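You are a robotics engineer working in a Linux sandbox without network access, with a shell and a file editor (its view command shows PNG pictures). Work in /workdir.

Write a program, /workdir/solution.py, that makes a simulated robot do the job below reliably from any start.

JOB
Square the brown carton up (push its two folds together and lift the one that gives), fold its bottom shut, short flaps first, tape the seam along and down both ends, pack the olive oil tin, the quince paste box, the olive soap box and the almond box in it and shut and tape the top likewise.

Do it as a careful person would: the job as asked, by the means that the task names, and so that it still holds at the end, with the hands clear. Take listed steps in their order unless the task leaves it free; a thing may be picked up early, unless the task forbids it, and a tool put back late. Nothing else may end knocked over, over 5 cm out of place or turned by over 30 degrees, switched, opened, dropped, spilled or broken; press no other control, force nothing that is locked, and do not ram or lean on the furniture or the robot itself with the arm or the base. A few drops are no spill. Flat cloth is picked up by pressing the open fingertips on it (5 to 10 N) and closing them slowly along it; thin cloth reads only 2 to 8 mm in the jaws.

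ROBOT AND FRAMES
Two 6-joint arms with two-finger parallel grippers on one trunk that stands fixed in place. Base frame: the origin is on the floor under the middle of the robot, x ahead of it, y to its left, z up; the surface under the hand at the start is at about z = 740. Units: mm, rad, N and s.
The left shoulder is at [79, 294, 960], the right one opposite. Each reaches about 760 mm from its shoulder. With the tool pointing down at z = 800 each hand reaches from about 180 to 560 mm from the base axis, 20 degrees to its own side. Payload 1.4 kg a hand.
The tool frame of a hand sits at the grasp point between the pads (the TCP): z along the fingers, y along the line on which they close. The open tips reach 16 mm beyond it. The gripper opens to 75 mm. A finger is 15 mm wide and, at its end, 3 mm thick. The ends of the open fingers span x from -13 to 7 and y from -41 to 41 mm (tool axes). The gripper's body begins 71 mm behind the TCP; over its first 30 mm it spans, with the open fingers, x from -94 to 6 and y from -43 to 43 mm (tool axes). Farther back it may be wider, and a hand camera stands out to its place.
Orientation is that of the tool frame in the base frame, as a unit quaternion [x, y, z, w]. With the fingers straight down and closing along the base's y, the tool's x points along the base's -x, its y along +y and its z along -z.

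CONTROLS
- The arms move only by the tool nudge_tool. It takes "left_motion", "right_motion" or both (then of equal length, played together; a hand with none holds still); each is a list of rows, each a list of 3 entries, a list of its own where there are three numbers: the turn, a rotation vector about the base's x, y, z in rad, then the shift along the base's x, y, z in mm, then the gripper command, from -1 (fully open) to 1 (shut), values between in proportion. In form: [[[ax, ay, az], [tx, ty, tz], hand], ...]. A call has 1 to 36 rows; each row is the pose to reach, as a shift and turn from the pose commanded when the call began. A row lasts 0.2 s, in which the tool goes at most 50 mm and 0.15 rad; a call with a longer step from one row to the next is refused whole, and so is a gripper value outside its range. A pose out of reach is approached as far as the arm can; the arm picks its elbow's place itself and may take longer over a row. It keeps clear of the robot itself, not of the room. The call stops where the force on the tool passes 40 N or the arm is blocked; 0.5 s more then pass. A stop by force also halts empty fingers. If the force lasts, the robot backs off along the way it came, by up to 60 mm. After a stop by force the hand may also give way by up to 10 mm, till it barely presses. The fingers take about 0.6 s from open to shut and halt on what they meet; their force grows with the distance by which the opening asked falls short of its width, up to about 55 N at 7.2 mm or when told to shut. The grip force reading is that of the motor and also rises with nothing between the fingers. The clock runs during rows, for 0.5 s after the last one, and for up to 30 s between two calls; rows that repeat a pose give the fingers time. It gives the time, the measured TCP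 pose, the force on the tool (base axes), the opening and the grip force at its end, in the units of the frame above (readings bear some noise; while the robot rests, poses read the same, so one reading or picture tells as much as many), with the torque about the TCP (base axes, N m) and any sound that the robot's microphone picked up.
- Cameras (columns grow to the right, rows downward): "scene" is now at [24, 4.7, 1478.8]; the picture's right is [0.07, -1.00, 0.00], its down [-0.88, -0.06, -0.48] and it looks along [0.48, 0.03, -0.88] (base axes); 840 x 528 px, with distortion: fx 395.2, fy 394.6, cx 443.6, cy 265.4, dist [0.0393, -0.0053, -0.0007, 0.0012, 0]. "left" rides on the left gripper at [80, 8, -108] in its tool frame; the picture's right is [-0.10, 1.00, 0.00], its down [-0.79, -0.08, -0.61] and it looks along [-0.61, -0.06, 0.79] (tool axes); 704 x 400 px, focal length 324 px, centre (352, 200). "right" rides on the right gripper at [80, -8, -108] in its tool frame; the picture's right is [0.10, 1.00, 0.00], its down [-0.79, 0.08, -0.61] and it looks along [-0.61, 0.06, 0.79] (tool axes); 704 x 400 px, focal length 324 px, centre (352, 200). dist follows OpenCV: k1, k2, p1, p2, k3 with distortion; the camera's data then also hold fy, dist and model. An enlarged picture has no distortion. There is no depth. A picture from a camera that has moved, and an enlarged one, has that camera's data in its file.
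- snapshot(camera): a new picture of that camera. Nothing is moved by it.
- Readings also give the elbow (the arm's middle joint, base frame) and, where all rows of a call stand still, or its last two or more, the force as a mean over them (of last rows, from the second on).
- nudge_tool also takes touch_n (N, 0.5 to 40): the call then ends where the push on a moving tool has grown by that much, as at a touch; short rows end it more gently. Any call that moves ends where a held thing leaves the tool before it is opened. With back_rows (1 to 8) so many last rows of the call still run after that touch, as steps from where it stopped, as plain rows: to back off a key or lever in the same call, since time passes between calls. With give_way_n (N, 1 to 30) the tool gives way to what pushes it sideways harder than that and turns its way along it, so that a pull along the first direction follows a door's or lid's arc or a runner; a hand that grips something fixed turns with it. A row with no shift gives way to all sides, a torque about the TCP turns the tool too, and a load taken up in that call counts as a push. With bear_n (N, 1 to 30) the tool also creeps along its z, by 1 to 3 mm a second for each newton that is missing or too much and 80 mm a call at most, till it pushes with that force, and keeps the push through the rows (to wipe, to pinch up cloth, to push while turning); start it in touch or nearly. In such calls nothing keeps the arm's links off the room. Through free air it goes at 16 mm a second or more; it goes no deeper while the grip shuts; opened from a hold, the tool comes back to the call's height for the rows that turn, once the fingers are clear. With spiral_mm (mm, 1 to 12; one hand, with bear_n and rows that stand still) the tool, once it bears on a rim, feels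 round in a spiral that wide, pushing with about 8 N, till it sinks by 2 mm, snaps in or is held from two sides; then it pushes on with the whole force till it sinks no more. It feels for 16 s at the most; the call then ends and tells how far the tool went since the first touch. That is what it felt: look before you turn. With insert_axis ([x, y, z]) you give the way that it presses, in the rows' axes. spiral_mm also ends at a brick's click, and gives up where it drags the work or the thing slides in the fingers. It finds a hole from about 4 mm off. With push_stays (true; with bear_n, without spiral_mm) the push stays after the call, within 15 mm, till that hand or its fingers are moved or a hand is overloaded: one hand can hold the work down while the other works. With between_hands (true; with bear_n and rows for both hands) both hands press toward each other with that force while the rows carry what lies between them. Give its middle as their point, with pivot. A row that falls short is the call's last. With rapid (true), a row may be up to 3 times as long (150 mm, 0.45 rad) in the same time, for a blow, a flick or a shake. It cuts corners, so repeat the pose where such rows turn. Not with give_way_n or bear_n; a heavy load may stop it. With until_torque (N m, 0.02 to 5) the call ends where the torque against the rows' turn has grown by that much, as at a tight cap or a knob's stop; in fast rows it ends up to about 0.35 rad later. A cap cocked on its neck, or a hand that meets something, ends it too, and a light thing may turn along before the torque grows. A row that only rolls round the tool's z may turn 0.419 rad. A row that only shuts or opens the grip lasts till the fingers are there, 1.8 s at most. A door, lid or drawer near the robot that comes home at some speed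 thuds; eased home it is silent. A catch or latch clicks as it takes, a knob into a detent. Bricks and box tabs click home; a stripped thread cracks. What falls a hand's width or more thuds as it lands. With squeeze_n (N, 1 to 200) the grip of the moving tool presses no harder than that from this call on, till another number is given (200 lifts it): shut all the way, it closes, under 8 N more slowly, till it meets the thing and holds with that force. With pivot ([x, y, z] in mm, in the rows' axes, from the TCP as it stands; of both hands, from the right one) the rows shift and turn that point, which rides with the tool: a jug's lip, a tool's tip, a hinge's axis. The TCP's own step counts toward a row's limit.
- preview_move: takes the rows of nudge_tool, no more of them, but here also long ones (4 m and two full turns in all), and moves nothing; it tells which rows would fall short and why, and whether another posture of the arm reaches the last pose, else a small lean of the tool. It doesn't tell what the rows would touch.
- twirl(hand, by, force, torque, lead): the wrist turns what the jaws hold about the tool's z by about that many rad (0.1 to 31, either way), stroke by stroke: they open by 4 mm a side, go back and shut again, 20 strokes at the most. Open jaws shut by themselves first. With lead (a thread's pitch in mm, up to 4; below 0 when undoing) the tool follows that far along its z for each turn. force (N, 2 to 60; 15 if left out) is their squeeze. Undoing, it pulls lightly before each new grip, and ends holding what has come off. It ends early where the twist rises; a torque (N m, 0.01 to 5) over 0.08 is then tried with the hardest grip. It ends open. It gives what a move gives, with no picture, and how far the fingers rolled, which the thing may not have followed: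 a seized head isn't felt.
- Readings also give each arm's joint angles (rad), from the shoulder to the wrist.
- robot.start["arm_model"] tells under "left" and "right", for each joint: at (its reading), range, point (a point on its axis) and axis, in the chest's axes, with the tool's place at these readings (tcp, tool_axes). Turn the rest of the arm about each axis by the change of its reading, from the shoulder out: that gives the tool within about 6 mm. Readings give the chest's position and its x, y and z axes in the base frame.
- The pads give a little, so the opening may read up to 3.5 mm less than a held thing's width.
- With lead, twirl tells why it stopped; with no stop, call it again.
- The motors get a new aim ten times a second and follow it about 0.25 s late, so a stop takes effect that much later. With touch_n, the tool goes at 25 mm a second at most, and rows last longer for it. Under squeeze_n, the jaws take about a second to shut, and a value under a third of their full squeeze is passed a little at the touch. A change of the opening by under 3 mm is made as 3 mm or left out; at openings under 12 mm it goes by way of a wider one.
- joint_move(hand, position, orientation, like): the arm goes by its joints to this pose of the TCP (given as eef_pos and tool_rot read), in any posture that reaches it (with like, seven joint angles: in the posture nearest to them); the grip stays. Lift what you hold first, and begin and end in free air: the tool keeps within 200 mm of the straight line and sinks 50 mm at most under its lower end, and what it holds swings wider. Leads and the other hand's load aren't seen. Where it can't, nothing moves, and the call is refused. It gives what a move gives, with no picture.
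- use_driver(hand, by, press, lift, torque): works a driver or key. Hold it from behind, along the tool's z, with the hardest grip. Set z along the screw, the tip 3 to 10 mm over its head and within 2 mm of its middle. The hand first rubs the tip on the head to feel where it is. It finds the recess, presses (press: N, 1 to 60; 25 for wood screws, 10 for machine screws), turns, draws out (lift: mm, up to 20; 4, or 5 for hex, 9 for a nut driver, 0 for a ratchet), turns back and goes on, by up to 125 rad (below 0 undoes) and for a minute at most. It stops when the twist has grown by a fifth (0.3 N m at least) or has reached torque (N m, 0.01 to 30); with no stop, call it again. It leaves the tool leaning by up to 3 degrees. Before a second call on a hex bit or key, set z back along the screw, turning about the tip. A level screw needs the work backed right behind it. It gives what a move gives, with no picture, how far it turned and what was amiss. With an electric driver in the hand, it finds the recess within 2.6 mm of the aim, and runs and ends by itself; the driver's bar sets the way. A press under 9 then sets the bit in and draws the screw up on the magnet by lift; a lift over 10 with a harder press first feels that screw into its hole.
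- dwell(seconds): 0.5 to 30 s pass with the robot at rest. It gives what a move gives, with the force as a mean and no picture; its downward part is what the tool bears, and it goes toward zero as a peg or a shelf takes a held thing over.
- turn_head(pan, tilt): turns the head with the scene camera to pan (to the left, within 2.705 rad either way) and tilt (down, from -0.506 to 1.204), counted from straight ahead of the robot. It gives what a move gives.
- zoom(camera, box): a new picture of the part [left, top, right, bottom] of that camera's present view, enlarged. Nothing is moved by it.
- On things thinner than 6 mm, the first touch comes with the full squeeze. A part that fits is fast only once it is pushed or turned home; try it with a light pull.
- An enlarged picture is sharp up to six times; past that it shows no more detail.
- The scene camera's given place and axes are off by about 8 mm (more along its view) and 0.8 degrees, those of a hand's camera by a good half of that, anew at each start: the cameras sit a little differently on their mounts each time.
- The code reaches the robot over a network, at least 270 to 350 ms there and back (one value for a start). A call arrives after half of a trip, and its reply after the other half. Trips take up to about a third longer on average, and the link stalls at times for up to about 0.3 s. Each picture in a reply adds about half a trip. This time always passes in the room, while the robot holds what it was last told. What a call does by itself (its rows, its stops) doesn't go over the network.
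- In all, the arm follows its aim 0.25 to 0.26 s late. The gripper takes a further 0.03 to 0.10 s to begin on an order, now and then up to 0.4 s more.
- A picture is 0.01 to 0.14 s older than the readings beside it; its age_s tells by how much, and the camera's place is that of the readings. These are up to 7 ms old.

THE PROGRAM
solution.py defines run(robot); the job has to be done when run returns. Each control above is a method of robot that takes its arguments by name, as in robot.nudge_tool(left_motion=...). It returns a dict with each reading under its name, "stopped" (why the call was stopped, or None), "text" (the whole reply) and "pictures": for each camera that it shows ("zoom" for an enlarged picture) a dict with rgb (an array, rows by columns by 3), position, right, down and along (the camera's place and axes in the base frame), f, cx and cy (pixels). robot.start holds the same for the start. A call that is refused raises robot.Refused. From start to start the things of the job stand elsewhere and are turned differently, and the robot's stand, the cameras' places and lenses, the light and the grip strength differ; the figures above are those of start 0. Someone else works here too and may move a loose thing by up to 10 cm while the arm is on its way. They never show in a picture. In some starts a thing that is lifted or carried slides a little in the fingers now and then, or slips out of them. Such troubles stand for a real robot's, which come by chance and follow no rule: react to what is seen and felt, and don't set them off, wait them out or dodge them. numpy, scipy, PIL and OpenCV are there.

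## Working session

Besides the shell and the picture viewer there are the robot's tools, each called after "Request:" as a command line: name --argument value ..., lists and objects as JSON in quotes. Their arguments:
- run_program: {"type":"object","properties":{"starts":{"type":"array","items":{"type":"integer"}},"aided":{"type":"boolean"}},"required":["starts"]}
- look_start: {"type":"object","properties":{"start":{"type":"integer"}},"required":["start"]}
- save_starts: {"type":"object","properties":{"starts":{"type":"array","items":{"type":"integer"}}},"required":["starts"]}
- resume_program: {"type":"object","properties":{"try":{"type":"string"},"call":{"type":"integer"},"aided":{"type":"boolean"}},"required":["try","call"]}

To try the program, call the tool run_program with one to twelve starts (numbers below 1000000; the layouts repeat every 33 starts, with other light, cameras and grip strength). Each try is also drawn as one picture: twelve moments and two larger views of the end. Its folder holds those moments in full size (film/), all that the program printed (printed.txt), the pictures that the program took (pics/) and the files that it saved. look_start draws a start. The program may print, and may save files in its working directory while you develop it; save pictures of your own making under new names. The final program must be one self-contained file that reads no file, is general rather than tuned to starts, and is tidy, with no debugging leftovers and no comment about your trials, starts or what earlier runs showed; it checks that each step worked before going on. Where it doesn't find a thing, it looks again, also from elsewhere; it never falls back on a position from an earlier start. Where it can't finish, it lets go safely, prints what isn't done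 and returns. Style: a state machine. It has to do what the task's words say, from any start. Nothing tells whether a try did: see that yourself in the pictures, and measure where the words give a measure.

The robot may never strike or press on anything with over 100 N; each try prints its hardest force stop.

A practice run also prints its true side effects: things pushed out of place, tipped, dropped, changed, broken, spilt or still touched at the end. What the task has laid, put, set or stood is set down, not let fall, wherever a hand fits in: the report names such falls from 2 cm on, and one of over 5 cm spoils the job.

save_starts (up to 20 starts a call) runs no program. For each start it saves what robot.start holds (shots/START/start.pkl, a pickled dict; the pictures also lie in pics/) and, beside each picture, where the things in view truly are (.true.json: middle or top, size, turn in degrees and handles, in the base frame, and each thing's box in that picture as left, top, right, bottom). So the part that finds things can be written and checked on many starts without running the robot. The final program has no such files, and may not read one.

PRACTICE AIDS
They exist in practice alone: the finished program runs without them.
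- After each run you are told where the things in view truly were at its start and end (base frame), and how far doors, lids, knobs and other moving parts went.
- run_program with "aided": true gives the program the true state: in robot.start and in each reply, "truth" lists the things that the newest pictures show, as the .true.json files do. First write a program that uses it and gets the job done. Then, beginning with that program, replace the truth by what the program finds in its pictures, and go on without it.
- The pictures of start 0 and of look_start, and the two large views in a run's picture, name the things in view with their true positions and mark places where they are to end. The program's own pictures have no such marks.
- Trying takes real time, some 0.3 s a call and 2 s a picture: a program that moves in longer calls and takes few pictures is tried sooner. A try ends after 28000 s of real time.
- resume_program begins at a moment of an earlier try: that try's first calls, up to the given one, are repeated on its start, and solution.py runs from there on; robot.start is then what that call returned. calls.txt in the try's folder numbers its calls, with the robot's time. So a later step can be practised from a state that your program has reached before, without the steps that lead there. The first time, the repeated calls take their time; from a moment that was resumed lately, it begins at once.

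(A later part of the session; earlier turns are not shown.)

```bash
cd /workdir; wc -l dev/*.py; cat mk.sh; cat dev/head.py dev/lib.py dev/kin.py
```

```text
   21 dev/camerr.py
   25 dev/col.py
   40 dev/dry.py
   38 dev/e1.py
    8 dev/e2.py
   16 dev/e3.py
   12 dev/e4.py
    8 dev/e5.py
  153 dev/g.py
   38 dev/head.py
   66 dev/kin.py
  104 dev/lib.py
   22 dev/many.py
   20 dev/reach1.py
   24 dev/scan.py
  158 dev/sim.py
   15 dev/t1.py
   18 dev/t2.py
   17 dev/tp.py
   26 dev/tp2.py
   25 dev/vis.py
  204 dev/x.py
 1058 total
#!/bin/bash
# usage: mk.sh parts...   builds solution.py for experiments
cd /workdir
( sed '/^if __name__/,$d' dev/kin.py; for f in "$@"; do cat dev/$f.py; done ) > solution.py
python3 -m py_compile solution.py
import json, os, time
def proj(p,X):
    d=np.array(X,float)-np.array(p['position'])
    z=d@np.array(p['along'])
    return p['cx']+p['f']*(d@np.array(p['right']))/z, p['cy']+p['f']*(d@np.array(p['down']))/z
def zoomat(robot,cam,p,X,w):
    u,v=proj(p,X)
    H,W=p['rgb'].shape[:2]
    h=w*H/W
    u=min(max(u,w/2),W-w/2); v=min(max(v,h/2),H-h/2)
    return robot.zoom(camera=cam,box=[int(u-w/2),int(v-h/2),int(u+w/2),int(v+h/2)])
def quat(R): return [float(v) for v in Ro.from_matrix(R).as_quat()]
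def jm(robot,hand,p,R):
    print('jm',hand,p,ik(hand,p,R))
    return robot.joint_move(hand=hand,position=[float(v) for v in p],orientation=quat(R))
def camrot(hand):
    s=SIDE[hand]
    a=np.array([-0.61,-0.06*s,0.79]);a/=np.linalg.norm(a)
    r=np.array([-0.10*s,1.0,0.0]);r-=a*(r@a);r/=np.linalg.norm(r)
    return np.array([r,np.cross(a,r),a]).T, np.array([80,8*s,-108.])
def viewpose(hand,eye,target,zmin=830):
    """tool pose with the camera at eye looking at target (target in upper part of the picture)"""
    C,t=camrot(hand)
    eye=np.array(eye,float);a=np.array(target,float)-eye;a/=np.linalg.norm(a)
    best=None
    for roll in np.arange(0,6.28,0.1):
      for off in [0.15,0.3]:
        F=frame(a,x=[0.3,0.2,0.9])@Rz(roll)@Rx(-off)
        R=F@C.T;p=eye-R@t
        q,m=ik(hand,p,R)
        if q is None: continue
        pts=[p+R@v for v in ([0,41,16],[0,-41,16],[-94,43,-71],[-94,-43,-71],[100,0,-110],[-80,0,-200])]
        if min(v[2] for v in pts)<zmin: continue
        if best is None or m>best[0]: best=(m,p,R)
    return best
import builtins
def print(*a):
    with open('log.txt','a') as f: builtins.print(*a,file=f)
np.set_printoptions(suppress=True,precision=1,linewidth=170)
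TABLE=740.0
OPEN,SHUT=-1.0,1.0
def A(*v): return np.array(v,float)
def unit(v): v=np.asarray(v,float); return v/np.linalg.norm(v)
def rot(axis,a): return Ro.from_rotvec(unit(axis)*a).as_matrix()
def rvec(R): return Ro.from_matrix(R).as_rotvec()
def opening(mm): return float(np.clip(1-2*mm/75.0,-1,1))
class Bot:
    def __init__(s,robot):
        s.mem={}; s.robot=robot; s.r=robot.start; s.p={}; s.R={}; s.g={}
        for h in SIDE:
            s.sync(h); s.g[h]=opening(s.r[h+'_grip_width'])
            if s.r[h+'_grip_force']>5: s.g[h]=SHUT
    def pos(s,h): return A(*s.r[h+'_eef_pos'])
    def ori(s,h): return Ro.from_quat(s.r[h+'_tool_rot']).as_matrix()
    def force(s,h): return A(*s.r.get(h+'_mean force',s.r[h+'_contact_force']))
    def width(s,h): return s.r[h+'_grip_width']
    def joints(s,h): return np.delete(s.r[h+'_joint angles'],2)
    def sync(s,h): s.p[h]=s.pos(h); s.R[h]=s.ori(h)
    def jump(s,h,p,R):
        s.r=s.robot.joint_move(hand=h,position=[float(v) for v in p],orientation=quat(R))
        s.p[h]=A(*p); s.R[h]=R
        if s.r['stopped']: s.sync(h); print('jump stopped',s.r['stopped'])
    def move(s,speed=150,turn=0.6,hold=0,**kw):
        """left=/right= lists of (p,R,grip) waypoints"""
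        paths={h:kw.pop(h) for h in SIDE if h in kw}
        paths={h:([w] if isinstance(w,tuple) else w) for h,w in paths.items()}
        cur={h:(s.p[h],s.R[h],s.g[h]) for h in paths}; rows={h:[] for h in paths}
        for k in range(max(len(w) for w in paths.values())):
            nxt={};n=1
            for h,w in paths.items():
                t=tuple(w[min(k,len(w)-1)])+(None,None)
                nxt[h]=tuple(cur[h][i] if t[i] is None else t[i] for i in range(3))
                n=max(n,np.linalg.norm(nxt[h][0]-cur[h][0])/min(speed*0.2,49),np.linalg.norm(rvec(nxt[h][1]@cur[h][1].T))/min(turn*0.2,0.147))
            n=int(np.ceil(n-1e-6))
            for h in paths:
                v=rvec(nxt[h][1]@cur[h][1].T)
                for i in range(1,n+1):
                    rows[h].append((cur[h][0]+(nxt[h][0]-cur[h][0])*i/n,Ro.from_rotvec(v*i/n).as_matrix()@cur[h][1],nxt[h][2]))
            cur=nxt
        for h in rows: rows[h]+=[rows[h][-1]]*hold
        for h in rows:
            m=min(ik(h,w[0],w[1])[1] for w in rows[h])
            if m<0.02: print('!! reach',h,round(m,2),rows[h][-1][0])
        n=len(next(iter(rows.values())))
        for i in range(0,n,36):
            args={h+'_motion':[[rvec(R@s.R[h].T).tolist(),(p-s.p[h]).tolist(),float(g)] for p,R,g in w[i:i+36]] for h,w in rows.items()}
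            s.r=s.robot.nudge_tool(**args,**kw)
            for h,w in rows.items(): s.p[h],s.R[h],s.g[h]=w[i:i+36][-1]
            extra=[l for l in s.r['text'].split('\n') if not l.startswith(('stops so','t:','left_','right_','chest','head pan','left joints','right joints'))]
            if extra: print('  >>',[e[:100] if 'reach' not in e else e for e in extra])
            pass
            if s.r['stopped']:
                for h in SIDE: s.sync(h)
                return s.r['stopped']
    def settle(s,n=2,tol=2.0,**want):
        for _ in range(n):
            e={h:(w[0]-s.pos(h),w[1]@s.ori(h).T) for h,w in want.items()}
            if max(np.linalg.norm(d) for d,_ in e.values())<tol: return
            s.move(**{h:(s.p[h]+d,D@s.R[h]) for h,(d,D) in e.items()},hold=1)
    def show(s,tag,*hs):
        for h in hs or SIDE:
            print(f"{tag} t{s.r['t']:.0f} {h[0]} p{s.pos(h)} e{s.pos(h)-s.p[h]} a{np.degrees(rvec(s.ori(h)@s.R[h].T))} F{s.force(h)} w{s.width(h)}")
    def snap(s,cam='scene'):
        r=s.robot.snapshot(camera=cam); s.last_t=r.get('t',s.r['t']); s.truth={t['name']:t for t in r.get('truth',[])} if isinstance(r.get('truth'),list) else {t['name']:t for t in r.get('truth',{}).get('things',[])}
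        return r['pictures'][cam]
    def carton(s,tag=''):
        o=[]
        for n,t in s.truth.items():
            if n=='brown carton': o.insert(0,f"c{t['centre']} y{t['yaw']} t{t['tilt']}")
            elif 'now' in t: o.append(''.join(w[0] for w in n.split()[2:])+f"={t['now']:.0f}")
        print('   ',tag,' '.join(o))
def tip(p,R,d=16): return np.asarray(p,float)-R[:,2]*d
def jac(hand,q):
    p,R,_=fk(hand,q); J=np.zeros((6,6))
    for i in range(6):
        d=np.zeros(6); d[i]=1e-5
        p2,R2,_=fk(hand,q+d); J[:3,i]=(p2-p)/1e-2; J[3:,i]=rvec(R2@R.T)/1e-5
    return J
def lagrec(b):
    with open('lag.jsonl','a') as f:
        for h in SIDE:
            q=ik(h,b.p[h],b.R[h])[0]
            if q is not None: f.write(json.dumps([h,q.tolist(),b.joints(h).tolist(),b.force(h).tolist(),b.r[h+'_torque']])+'\n')
STIFF=np.array([80,80,80,10,10,10.])
def press(hand,p,R,F,at=None):
    """commanded pose that makes the tool at (p,R) push with F at the point `at` (default: the fingertips)"""
    q,m=ik(hand,p,R)
    assert q is not None,(hand,p,R)
    arm=(R[:,2]*14 if at is None else np.asarray(at)-p)/1000
    F=np.asarray(F,float)
    return fk(hand,q+jac(hand,q).T@np.r_[F,np.cross(arm,F)]/STIFF)[:2]
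import pickle, glob
class Counted:
    """dev only: counts calls and stores the commanded pose so that a resumed try knows it"""
    def __init__(s,robot): s._r=robot; s.start=robot.start; s.Refused=robot.Refused
    def __getattr__(s,n): return getattr(s._r,n)
def mark(b,tag):
    print('MARK',tag,'t',b.last_t)
    pickle.dump((b.p,b.R,b.g,getattr(b,'mem',{})),open(f'mark_{b.last_t:.1f}.pkl','wb'))
def restore(b,run):
    fs=sorted(glob.glob(f'/workdir/runs/{run}_*/mark_*.pkl'),key=lambda f:abs(float(f.split('_')[-1][:-4])-b.r['t']))
    b.p,b.R,b.g,b.mem=pickle.load(open(fs[0],'rb')); print('restored',fs[0][14:],b.r['t'])
import numpy as np
from scipy.spatial.transform import Rotation as Ro
SIDE={'left':1.0,'right':-1.0}
LO=np.array([-2.583,-1.536,0.035,-1.536,0.035,-2.059]); HI=np.array([3.019,2.059,3.054,1.536,3.107,2.059])
L1=264.0; L2=np.hypot(245,60); BEND=np.arctan2(60,245); L3=74.0
def Rz(a): c,s=np.cos(a),np.sin(a); return np.array([[c,-s,0],[s,c,0],[0,0,1.]])
def Ry(a): c,s=np.cos(a),np.sin(a); return np.array([[c,0,s],[0,1.,0],[-s,0,c]])
def Rx(a): c,s=np.cos(a),np.sin(a); return np.array([[1.,0,0],[0,c,-s],[0,s,c]])
def fk(hand,q):
    """q: six joints. returns tcp,R,points (shoulder, elbow, wrist pitch, wrist centre)"""
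    sg=-SIDE[hand]
    A=Rz(sg*q[0]); S=np.array([60,300*SIDE[hand],960.])+A@[20,0,0]
    E=S+A@Ry(q[1])@[0,0,L1]
    W4=E+A@Ry(q[1]+q[2]-BEND)@[0,0,L2]
    B=A@Ry(q[1]+q[2]+q[3])
    W=W4+B@[0,0,L3]
    R=B@Rx(sg*(q[4]-np.pi/2))@Rz(sg*q[5])
    return W+R@[44,0,166.3],R,[S,E,W4,W]
def ik(hand,p,R):
    """returns q, margin (rad; <0 out of range)"""
    sg=-SIDE[hand]
    W=np.asarray(p,float)-R@[44,0,166.3]
    d=W-[60,300*SIDE[hand],960.]
    psi=np.arctan2(d[1],d[0])
    M=Rz(-psi)@R
    z=M[:,2]
    phi=np.arctan2(z[0],z[2])
    if phi<-1.0: phi+=2*np.pi
    yaw=-np.arcsin(np.clip(z[1],-1,1))
    N=Rx(-yaw)@Ry(-phi)@M
    roll=np.arctan2(N[1,0],N[0,0])
    r=np.hypot(d[0],d[1])-20-L3*np.sin(phi); h=d[2]-L3*np.cos(phi)
    D=np.hypot(r,h)
    c=(D*D-L1*L1-L2*L2)/(2*L1*L2)
    if c>1: return None,-(D-L1-L2)/100-0.01
    g=np.arccos(max(c,-1))
    q2=np.arctan2(r,h)-np.arctan2(L2*np.sin(g),L1+L2*np.cos(g))
    q3=g+BEND
    q=np.array([sg*psi,q2,q3,phi-q2-q3,sg*yaw+np.pi/2,sg*roll])
    return q,min(np.min(q-LO),np.min(HI-q),g)
def frame(z,y=None,x=None):
    z=np.array(z,float);z/=np.linalg.norm(z)
    if y is not None:
        y=np.array(y,float);y=y-z*(y@z);y/=np.linalg.norm(y);x=np.cross(y,z)
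    else:
        x=np.array(x,float);x=x-z*(x@z);x/=np.linalg.norm(x);y=np.cross(z,x)
    return np.array([x,y,z]).T
DOWN=frame([0,0,-1],[0,1,0])
if __name__=='__main__':
    import pickle
    np.set_printoptions(suppress=True,precision=3,linewidth=150)
    for i in [0,1,15]:
        s=pickle.load(open(f'shots/{i}/start.pkl','rb'))
        for h in ['left','right']:
            m=s['arm_model'][h]
            q=np.delete(m['at'],2)
            p,R,_=fk(h,q)
            print(p-np.array(m['tcp'])-[0,0,960],np.abs(R.T-m['tool_axes']).max(),ik(h,p,R)[0]-q)
            # random check against product of exponentials
            q=LO+(HI-LO)*np.random.rand(6)
            Rr=np.eye(3);t=np.zeros(3)
            for pp,a,q0,qi in zip(m['point'],m['axis'],m['at'],np.insert(q,2,0)):
                Ri=Ro.from_rotvec(np.array(a)*(qi-q0)).as_matrix(); t=Rr@(pp-Ri@pp)+t;Rr=Rr@Ri
            p,R,_=fk(h,q)
            print('  ',p-(Rr@m['tcp']+t)-[0,0,960],np.abs(R-Rr@np.array(m['tool_axes']).T).max())
    print(ik('right',[150,-100,1050],DOWN))
```

```bash
cd /workdir; cat dev/x.py
```

```text
Z=A(0,0,1);X=A(1,0,0);Y=A(0,1,0)
def T(b,n): return b.truth['brown carton'+(' '+n if n else '')]
def clampR(hand,pitch,beta=1.0,Yw=np.eye(3)):
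    n=A(0,-SIDE[hand],0); d=A(np.cos(pitch),0,-np.sin(pitch))
    return Yw@frame(n*np.sin(beta)+d*np.cos(beta),x=n)
def jpath(b,hand,p,R,g=None,n=8):
    q0=ik(hand,b.p[hand],b.R[hand])[0]; q1,m=ik(hand,p,R)
    if m<0.02: print('!! jpath',hand,m)
    return [fk(hand,q0+(q1-q0)*t)[:2]+(g,) for t in np.linspace(0,1,n+1)[1:]]
def square(b,overs=(142,)):
    tl,tr,F=0.7,0.0,24
    b.snap(); c=A(*T(b,'')['centre']); a=np.radians(T(b,'')['yaw']); u=A(np.cos(a),np.sin(a),0)
    Yw=Rz(a+np.pi/2)
    RL=Yw@Rx(-tl)@DOWN; RR=Yw@Rx(tr)@DOWN
    pl=c-u*125; pr=c+u*275; pl[2]=pr[2]=770
    b.move(left=[(tip(pl,RL)+Z*50,RL,SHUT),(tip(pl,RL),)],right=[(tip(pr,RR)+Z*50,RR,SHUT),(tip(pr,RR),)],hold=1)
    for h in SIDE:
        b.move(**{h:(b.p[h]-[0,0,45],)},speed=20,touch_n=5); b.show('touch',h)
    L0,R0=b.p['left']+u*14,b.p['right']-u*14
    b.move(left=press('left',L0,RL,u*3+[0,0,-3]),right=press('right',R0,RR,-u*3+[0,0,-1]),speed=40,hold=1)
    b.move(left=press('left',L0,RL,u*F+[0,0,-3]),right=press('right',R0,RR,-u*F),speed=60,hold=1); b.show('push')
    b.move(right=press('right',R0+[0,0,35],RR,-u*F+[0,0,2]),speed=30,hold=1); b.show('lift')
    b.snap(); b.carton()
    c=A(*T(b,'')['centre']); H=c+u*110+[0,0,2]
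    def at(deg,k=1,off=0):
        th=np.radians(deg); R=Yw@Rx(-np.interp(deg,[60,120],[0,0.5]))@Ry(-np.interp(deg,[30,100],[0,0.55]))@DOWN
        e=u*np.cos(th)+Z*np.sin(th); t=-u*np.sin(th)+Z*np.cos(th)
        p=H+e*152+R[:,2]*np.interp(deg,[20,90],[10,16])-R[:,1]*(8+off)
        F=-e*np.interp(deg,[20,50,90,115,140],[10,5,3,5,3])+t*np.interp(deg,[90,115],[1.5,2.5])
        return press('right',tip(p,R),R,F*k)
    RL2=Yw@Rx(-1.1)@DOWN; Lt=L0+RL[:,2]*16
    b.move(left=press('left',L0,RL,u*10+[0,0,-3]),right=at(22),speed=60)
    b.move(left=press('left',L0,RL,u*5+[0,0,-3]),right=[at(d) for d in (30,40,50)],speed=60)
    b.move(left=press('left',tip(Lt,RL2),RL2,u*2+[0,0,-3]),right=[at(d) for d in (60,70,80,90)],speed=80)
    b.move(right=[at(d) for d in (100,110,122)],speed=80)
    b.move(left=[(b.p['left']-u*20+Z*15,),(b.p['left']-u*170+Z*80,)])
    b.move(right=[at(d) for d in np.linspace(122,overs[0],5)],speed=60,hold=2); b.snap(); b.carton('over'); b.show('over','right')
    b.move(right=[at(d,0) for d in np.linspace(overs[0],70,7)[1:]]+[at(70,0,30)],speed=80,hold=2); b.snap(); b.carton('free')
def turn(b,c,yaw,z1,F=6):
    """c: middle of the walls; lifts and turns near side up; z1: height of middle afterwards"""
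    Yw=Rz(yaw); p0,p1=np.radians(25),np.radians(115)
    def pose(h,pitch,cc,gap,F):
        R=clampR(h,pitch,1.0,Yw); n=Yw@A(0,-SIDE[h],0)
        return press(h,tip(cc-n*(113+gap),R,17),R,n*F)+(OPEN,)
    b.move(**{h:jpath(b,h,*pose(h,p0,c+Z*60,50,0)) for h in SIDE})
    b.move(**{h:pose(h,p0,c,15,0) for h in SIDE},hold=1); b.show('beside'); b.snap(); b.carton()
    b.move(**{h:pose(h,p0,c,0,F) for h in SIDE},speed=40,hold=1); b.show('clamp'); b.snap(); b.carton()
    up=A(c[0],c[1],TABLE+165)
    b.move(**{h:[pose(h,p0,up,0,F)]+[pose(h,p,up,0,F) for p in np.linspace(p0,p1,7)[1:4]] for h in SIDE},speed=80,turn=0.4); b.snap(); b.carton('mid')
    b.move(**{h:[pose(h,p,up,0,F) for p in np.linspace(p0,p1,7)[4:]] for h in SIDE},speed=80,turn=0.4,hold=1); b.show('turned'); b.snap(); b.carton('turned')
    dn=A(c[0],c[1],z1)
    b.move(**{h:pose(h,p1,dn,0,F) for h in SIDE},speed=40,hold=1); b.show('down'); b.snap(); b.carton('down')
    b.move(**{h:[pose(h,p1,dn,0,0),pose(h,p1,dn,40,0)] for h in SIDE},speed=60,hold=1); b.snap(); b.carton('free')
def Rp(p): return Ry(-(np.pi/2-np.radians(p)))@DOWN
def stand(b,c,yaw,cf,yaw1=0,sq=8):
    """c: middle of the lying sleeve; cf: middle (x,y) of the standing one"""
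    Yw=Rz(yaw); c=A(c[0],c[1],TABLE)
    def near(h,back,up): 
        R=Yw@Rp(20); return tip(c+Yw@A(-92-back,111.5*SIDE[h],64+up),R),R
    b.move(**{h:jpath(b,h,*near(h,42,110),opening(45)) for h in SIDE})
    b.move(**{h:[near(h,40,10),near(h,0,0)] for h in SIDE},speed=100,hold=1); b.show('at')
    b.move(**{h:(None,None,SHUT) for h in SIDE},hold=3,squeeze_n=sq); b.show('shut'); b.snap(); b.carton('shut')
    if min(b.width(h) for h in SIDE)<1.5: raise SystemExit('missed')
    P0=c+Yw@A(120,0,0); P1=A(cf[0],cf[1],TABLE)-Rz(yaw1)@X*77
    def pose(h,rho,pitch,lift=0):
        t=min(rho/55,1); W=Rz(yaw+(yaw1-yaw)*t); R=W@Rp(pitch)
        g=P0+(P1-P0)*t+W@Ry(np.radians(rho))@A(-215,111.5*SIDE[h],68)+Z*lift
        return tip(g,R),R
    b.move(**{h:[pose(h,r,20+r,np.interp(r,[0,10,45,55],[5,15,15,-2])) for r in np.linspace(0,55,8)] for h in SIDE},speed=100,turn=0.4,hold=1); b.show('55'); b.snap(); b.carton('55')
    for h in SIDE:
        b.move(**{h:[(None,None,opening(20))]*3+[pose(h,55,38,-2),(None,None,SHUT)]},hold=4); b.show('regrip',h)
    b.snap(); b.carton('regripped')
    b.move(**{h:[pose(h,r,r-17,-2) for r in np.linspace(55,90,5)] for h in SIDE},speed=80,hold=1); b.show('90'); b.snap(); b.carton('90')
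    b.move(**{h:(None,None,opening(45)) for h in SIDE},hold=3,squeeze_n=200)
    W=Rz(yaw1)
    b.move(**{h:[(b.p[h]+W@[-25,0,70],W@Rp(58)),(b.p[h]+W@[-40,70*SIDE[h],70],W@Rp(50))] for h in SIDE},speed=80,hold=1); b.snap(); b.carton('free')
def finger(h,t,least=0.0,margin=0.2):
    """the most upright tool that reaches t with its tips"""
    d=A(t[0]-60,t[1]-300*SIDE[h],0); d=unit(d)
    for tilt in np.arange(least,1.2,0.05):
        R=rot(np.cross(d,Z),tilt)@Rz(np.arctan2(d[1],d[0]))@DOWN
        if ik(h,tip(t,R),R)[1]>margin: break
    return tip(t,R),R
def drag(b,c,yaw,c1,yaw1,F=5):
    def pts(t):
        m=c+(c1-c)*t; a=yaw+(yaw1-yaw)*t; u=A(np.cos(a),np.sin(a),0)
        return {'left':m-u*60,'right':m+u*180}
    def pose(h,t,z,F):
        q=pts(t)[h]; p,R=finger(h,A(q[0],q[1],z),0.3); return press(h,p,R,-Z*F)+(SHUT,)
    b.move(**{h:jpath(b,h,*pose(h,0,830,0)) for h in SIDE})
    b.move(**{h:pose(h,0,750,F) for h in SIDE},speed=80,hold=1); b.show('on')
    b.move(**{h:[pose(h,t,750,F) for t in np.linspace(0,1,6)[1:]] for h in SIDE},speed=80,hold=1); b.show('dragged')
    b.move(**{h:pose(h,1,850,0) for h in SIDE},speed=100); b.snap(); b.carton('dragged')
def park(b,name,to):
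    t=b.truth[name]; c=A(*t['centre']); a=(t['yaw']+90)%180-90; R=Rz(np.radians(a))@DOWN
    b.move(left=[(c+Z*100,R,OPEN),(c+Z*10,)],hold=1)
    b.move(left=(None,None,SHUT),hold=4,squeeze_n=20)
    d=A(to[0],to[1],c[2])
    b.move(left=[(c+Z*65,),(d+Z*65,),(d+Z*8,)],hold=1)
    b.move(left=(None,None,OPEN),hold=3,squeeze_n=200); b.move(left=(b.p['left']+Z*100,))
def mid(b):
    """middle of the standing carton and its yaw from the truth"""
    f,k=A(*T(b,'')['centre']),A(*T(b,'back wall')['centre'])
    return (f+k)/2,np.radians(T(b,'')['yaw']+90)
def sideR(h,beta,lean=0.0):
    """tool pointing inward and down, camera outward, fingers closing along x"""
    return Ry(-lean)@frame(A(0,-SIDE[h]*np.sin(beta),-np.cos(beta)),x=Y*SIDE[h])
def carton_tools(c,yaw,zh):
    Yw=Rz(yaw); O=A(c[0],c[1],zh)
    def put(h,p,R,F=(0,0,0),w=0,which=0):
        """the near (-1) or far (1) fingertip, or their middle, at p (carton axes)"""
        R=Yw@R; p=O+Yw@np.asarray(p,float); s=np.sign(R[:,1]@Yw@X)
        t=p-R[:,1]*s*which*(w/2+1.5)
        return press(h,tip(t,R),R,Yw@np.asarray(F,float),p)+(opening(w),)
    return put
def arc(hinge,n,deg,r,off=0):
    a=np.radians(deg); out=Z*np.sin(a)-n*np.cos(a)
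    return hinge+(Z*np.cos(a)+n*np.sin(a))*r+out*(4+off),out
def shorts(b,c,yaw,zh,over=130):
    put=carton_tools(c,yaw,zh)
    def pose(h,deg,F=0,off=0,r=58):
        n=-Y*SIDE[h]; p,out=arc(-n*112-Z*3.5,n,deg,r,off)
        return put(h,p,sideR(h,np.interp(deg,[0,45,90,135],[0.9,0.75,0.55,0.45]),np.interp(deg,[0,90],[0.35,0.12])),-out*F)
    b.move(**{h:[(b.p[h]+[0,SIDE[h]*50,10],)] for h in SIDE})
    b.move(**{h:jpath(b,h,*pose(h,0,0,30)) for h in SIDE},hold=1)
    b.move(**{h:[pose(h,d,np.interp(d,[0,40],[2,4])) for d in np.linspace(0,over,10)] for h in SIDE},speed=80,hold=12); b.snap(); b.carton('over')
    b.move(**{h:[pose(h,d) for d in np.linspace(over,90,4)]+[pose(h,90,0,50,20)] for h in SIDE},speed=100,hold=1); b.snap(); b.carton('free')
def crease(b,c,yaw,zh):
    put=carton_tools(c,yaw,zh); B=0.88
    def fork(h,x,z,lean,w,F=0,back=0,which=-1,y=80):
        R=sideR(h,B,lean); return put(h,A(x,y*SIDE[h],z)-R[:,2]*back,R,-Z*F,w,which)
    b.move(**{h:[fork(h,45,5,0.3,75,0,75)] for h in SIDE},hold=1)
    b.move(**{h:[fork(h,45,5,0.3,75)]+[fork(h,np.interp(t,[0,0.25],[50,63]),np.interp(t,[0.5,1],[-10,-4]),np.interp(t,[0,0.6,1],[0.3,0.85,1.2]),np.interp(t,[0,0.25,0.75],[75,62,10]),2) for t in np.linspace(0,1,16)] for h in SIDE},speed=80,hold=2); b.snap(); b.carton('pinch'); b.show('pinch')
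def longs(b,c,yaw,zh,ys=78):
    put=carton_tools(c,yaw,zh); B=0.88
    def grip(h,deg,r,beta,w,F=0,back=0):
        R=sideR(h,beta,np.radians(deg+2)); p,out=arc(A(77,ys*SIDE[h],0),-X,deg,r,-4); return put(h,p-R[:,2]*back,R,-Z*F,w)
    b.move(right=grip('right',59,10,B,0),hold=3,squeeze_n=12)
    b.move(left=[grip('left',59,10,B,18),grip('left',59,20,1.25,18),grip('left',59,46,1.25,18)],speed=60)
    b.move(left=(None,None,SHUT),hold=4,squeeze_n=12); b.snap(); b.carton('shallow'); b.show('shallow')
    b.move(right=[grip('right',59,12,B,24)]*2+[grip('right',56,20,1.1,30,0,10),grip('right',56,25,1.1,36,0,80)],speed=80,squeeze_n=200); b.snap(); b.carton('out')
    b.move(left=[grip('left',d,46,1.25,0,F) for d,F in ((62,3),(67,4),(72,5))],speed=60,hold=1); b.snap(); b.carton('72'); b.show('72','left')
    def far(deg,lean,w,F=0,beta=B):
        p,out=arc(A(77,ys,0),-X,deg,46); return put('left',p,sideR('left',beta,lean),-Z*F,w,1)
    b.move(left=[far(np.interp(t,[0,0.5,1],[72,74,90]),np.interp(t,[0,0.5,1],[1.25,0.4,-0.12]),np.interp(t,[0,0.45],[8,46]),np.interp(t,[0,0.5,1],[6,7,11]),np.interp(t,[0.3,0.8],[1.25,B])) for t in np.linspace(0,1,15)],speed=80,hold=1,squeeze_n=200); b.snap(); b.carton('far'); b.show('far','left')
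    b.move(left=[far(90,-0.12,w,11) for w in np.linspace(40,0,6)])
    def near(deg,F=0,off=0,y=ys-60,r=54):
        p,out=arc(A(-77,y,0),X,deg,r,off); return put('right',p,sideR('right',B,np.interp(deg,[0,90],[0.7,0.25])),-out*F)
    b.move(right=[near(0,0,35,-170),near(0,0,25)],speed=140)
    b.move(right=[near(d,np.interp(d,[0,40],[2,4])) for d in np.linspace(0,45,4)],speed=80,hold=1); b.snap(); b.carton('45')
    b.move(right=[near(d,np.interp(d,[45,90],[4,8])) for d in np.linspace(45,90,4)],speed=80,hold=1); b.snap(); b.carton('90'); b.show('90')
    hold=put('left',A(0,ys,4),sideR('left',B),-Z*14,60)
    b.move(left=[far(90,-0.12,w,11) for w in np.linspace(10,60,6)]+[hold],speed=80,hold=1)
    b.move(right=[near(90,0,15),near(90,0,70,-150)],speed=100,hold=1); b.snap(); b.carton('held'); b.show('held','left')
def opposed(b,c,yaw,zh,Fs=(2,5),degs=np.linspace(0,90,10),ys=22,r=56):
    put=carton_tools(c,yaw,zh)
    def pose(h,deg,F=0,off=0,y=ys):
        s=SIDE[h]; p,out=arc(A(77*s,y*s,0),-X*s,deg,r,off)
        lean=-s*np.interp(deg,[0,90],[0.4,0.15])
        if h=='right': return put(h,p,Rp(np.interp(deg,[0,90],[35,55])),-out*F,30)
        return put(h,p,sideR(h,0.85,lean),-out*F)
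    return pose
def swing(b,c,yaw,c1,yaw1,zh,h='left'):
    def pose(t,w,back=0):
        put=carton_tools(A(*c[:2])+(A(*c1[:2])-A(*c[:2]))*t,yaw+(yaw1-yaw)*t,zh); R=sideR(h,0.85)
        return put(h,A(-77,0,45)-R[:,2]*back,R,w=w)
    b.move(**{h:jpath(b,h,*pose(0,50,70))+[pose(0,50)]},hold=1)
    b.move(**{h:pose(0,0)},hold=4,squeeze_n=15)
    b.move(**{h:[pose(t,0) for t in np.linspace(0,1,6)[1:]]},speed=80,turn=0.4,hold=1)
    b.move(**{h:[pose(1,40)]*3+[pose(1,40,70)]},squeeze_n=200); b.snap(); b.carton('swung'); b.want=(c1,yaw1)
def aim(az,beta,lean=0.0):
    return Rz(np.radians(az))@Rx(np.radians(lean))@Ry(-np.radians(beta))@DOWN
def shorts(b,c,yaw,zh,over=152):
    put=carton_tools(c,yaw,zh); I=np.interp
    def pose(h,deg,F=0,off=0,r=None):
        n=-Y*SIDE[h]; p,out=arc(-n*112-Z*3.5,n,deg,r or I(deg,[90,150],[56,46]),off)
        az=-90 if h=='left' else I(deg,[0,90],[55,65])
        return put(h,p,aim(az,I(deg,[0,45,90,150],[52,43,32,18])),-out*F)
    b.move(**{h:jpath(b,h,*pose(h,0,0,30)) for h in SIDE},hold=1)
    b.move(**{h:[pose(h,d,I(d,[0,15,50,90,150],[0,6,5,4,6])) for d in np.linspace(0,over,12)] for h in SIDE},speed=80,hold=15); b.snap(); b.carton('over'); b.show('over')
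    b.move(**{h:[pose(h,d) for d in np.linspace(over,90,4)]+[pose(h,80,0,60,30)] for h in SIDE},speed=100,hold=1); b.snap(); b.carton('free')
def shut(b,c,yaw,zh,B=76):
    put=carton_tools(c,yaw,zh); I=np.interp
    def pinch(deg,w,F=0,Fx=0,back=0):
        p,out=arc(A(77,85+back,0),-X,deg,34,-4); return put('left',p,Ry(-np.radians(deg))@aim(-90,B),-Z*F-X*Fx-Y*F*0.08,w)
    def prod(x,y,z,F=0): return put('right',A(x,y,z),aim(80,55),-Z*F)
    def near(deg,F=0,off=0,y=55,r=48,down=0):
        p,out=arc(A(-77,y,0),X,deg,r,off); return put('right',p,aim(0,I(deg,[0,90],[55,48])),-out*F-Z*down)
    b.move(left=jpath(b,'left',*pinch(0,50,back=65)),right=jpath(b,'right',*prod(-20,-62,45)),hold=1)
    b.move(left=pinch(0,50),right=prod(-20,-62,20),speed=80,hold=1)
    b.move(left=pinch(0,0),hold=4,squeeze_n=40)
    b.move(left=pinch(0,0,7),right=prod(-20,-62,-12,2),speed=80,hold=1); b.snap(); b.carton('pinch'); b.show('pinch')
    b.move(left=[pinch(d,0,7) for d in np.linspace(0,84,8)[1:]]+[pinch(84,0,8)],speed=80,turn=0.5,hold=1); b.snap(); b.carton('rolled'); b.show('rolled','left')
    b.move(right=[prod(-20,-70,60),near(0,0,0,-60,140),near(0,0,50,-20,130),near(0,0,35,20,70),near(0,0,25)],hold=1)
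    ds=[0,5,10,15,20,35,50,65]; Fs=[0,4,8,12,15,11,8,6]; ff=[0,3,7,10,10,7,5,3]
    b.move(right=[near(d,F) for d,F in zip(ds,Fs)],left=[pinch(84,0,8,F) for F in ff],speed=60,hold=10); b.snap(); b.carton('near'); b.show('near')
    b.move(right=near(65,0,down=6),left=[pinch(84,0,6),pinch(60,0,4),pinch(46,0,1)],speed=100,hold=1)
    b.move(left=pinch(46,30),hold=3,squeeze_n=200); b.move(left=pinch(46,30,back=60),right=near(90,0,down=10,y=40),hold=8); b.snap(); b.carton('out')
    b.move(right=[near(90,0,0),near(60,0,5),near(45,0,55)],speed=100,hold=1); b.snap(); b.carton('free')
def astride(b,c,yaw,zh,y=70,F=14):
    put=carton_tools(c,yaw,zh)
    def at(x,z,F=0): return put('left',A(x,y,z),aim(-90,50),-Z*F,75)
    b.move(left=jpath(b,'left',*at(-5,90)),hold=1)
    b.move(left=[at(-5,45),at(0,8,6),at(0,4,F)],speed=80,hold=1); b.snap(); b.carton('astride'); b.show('astride','left')
```

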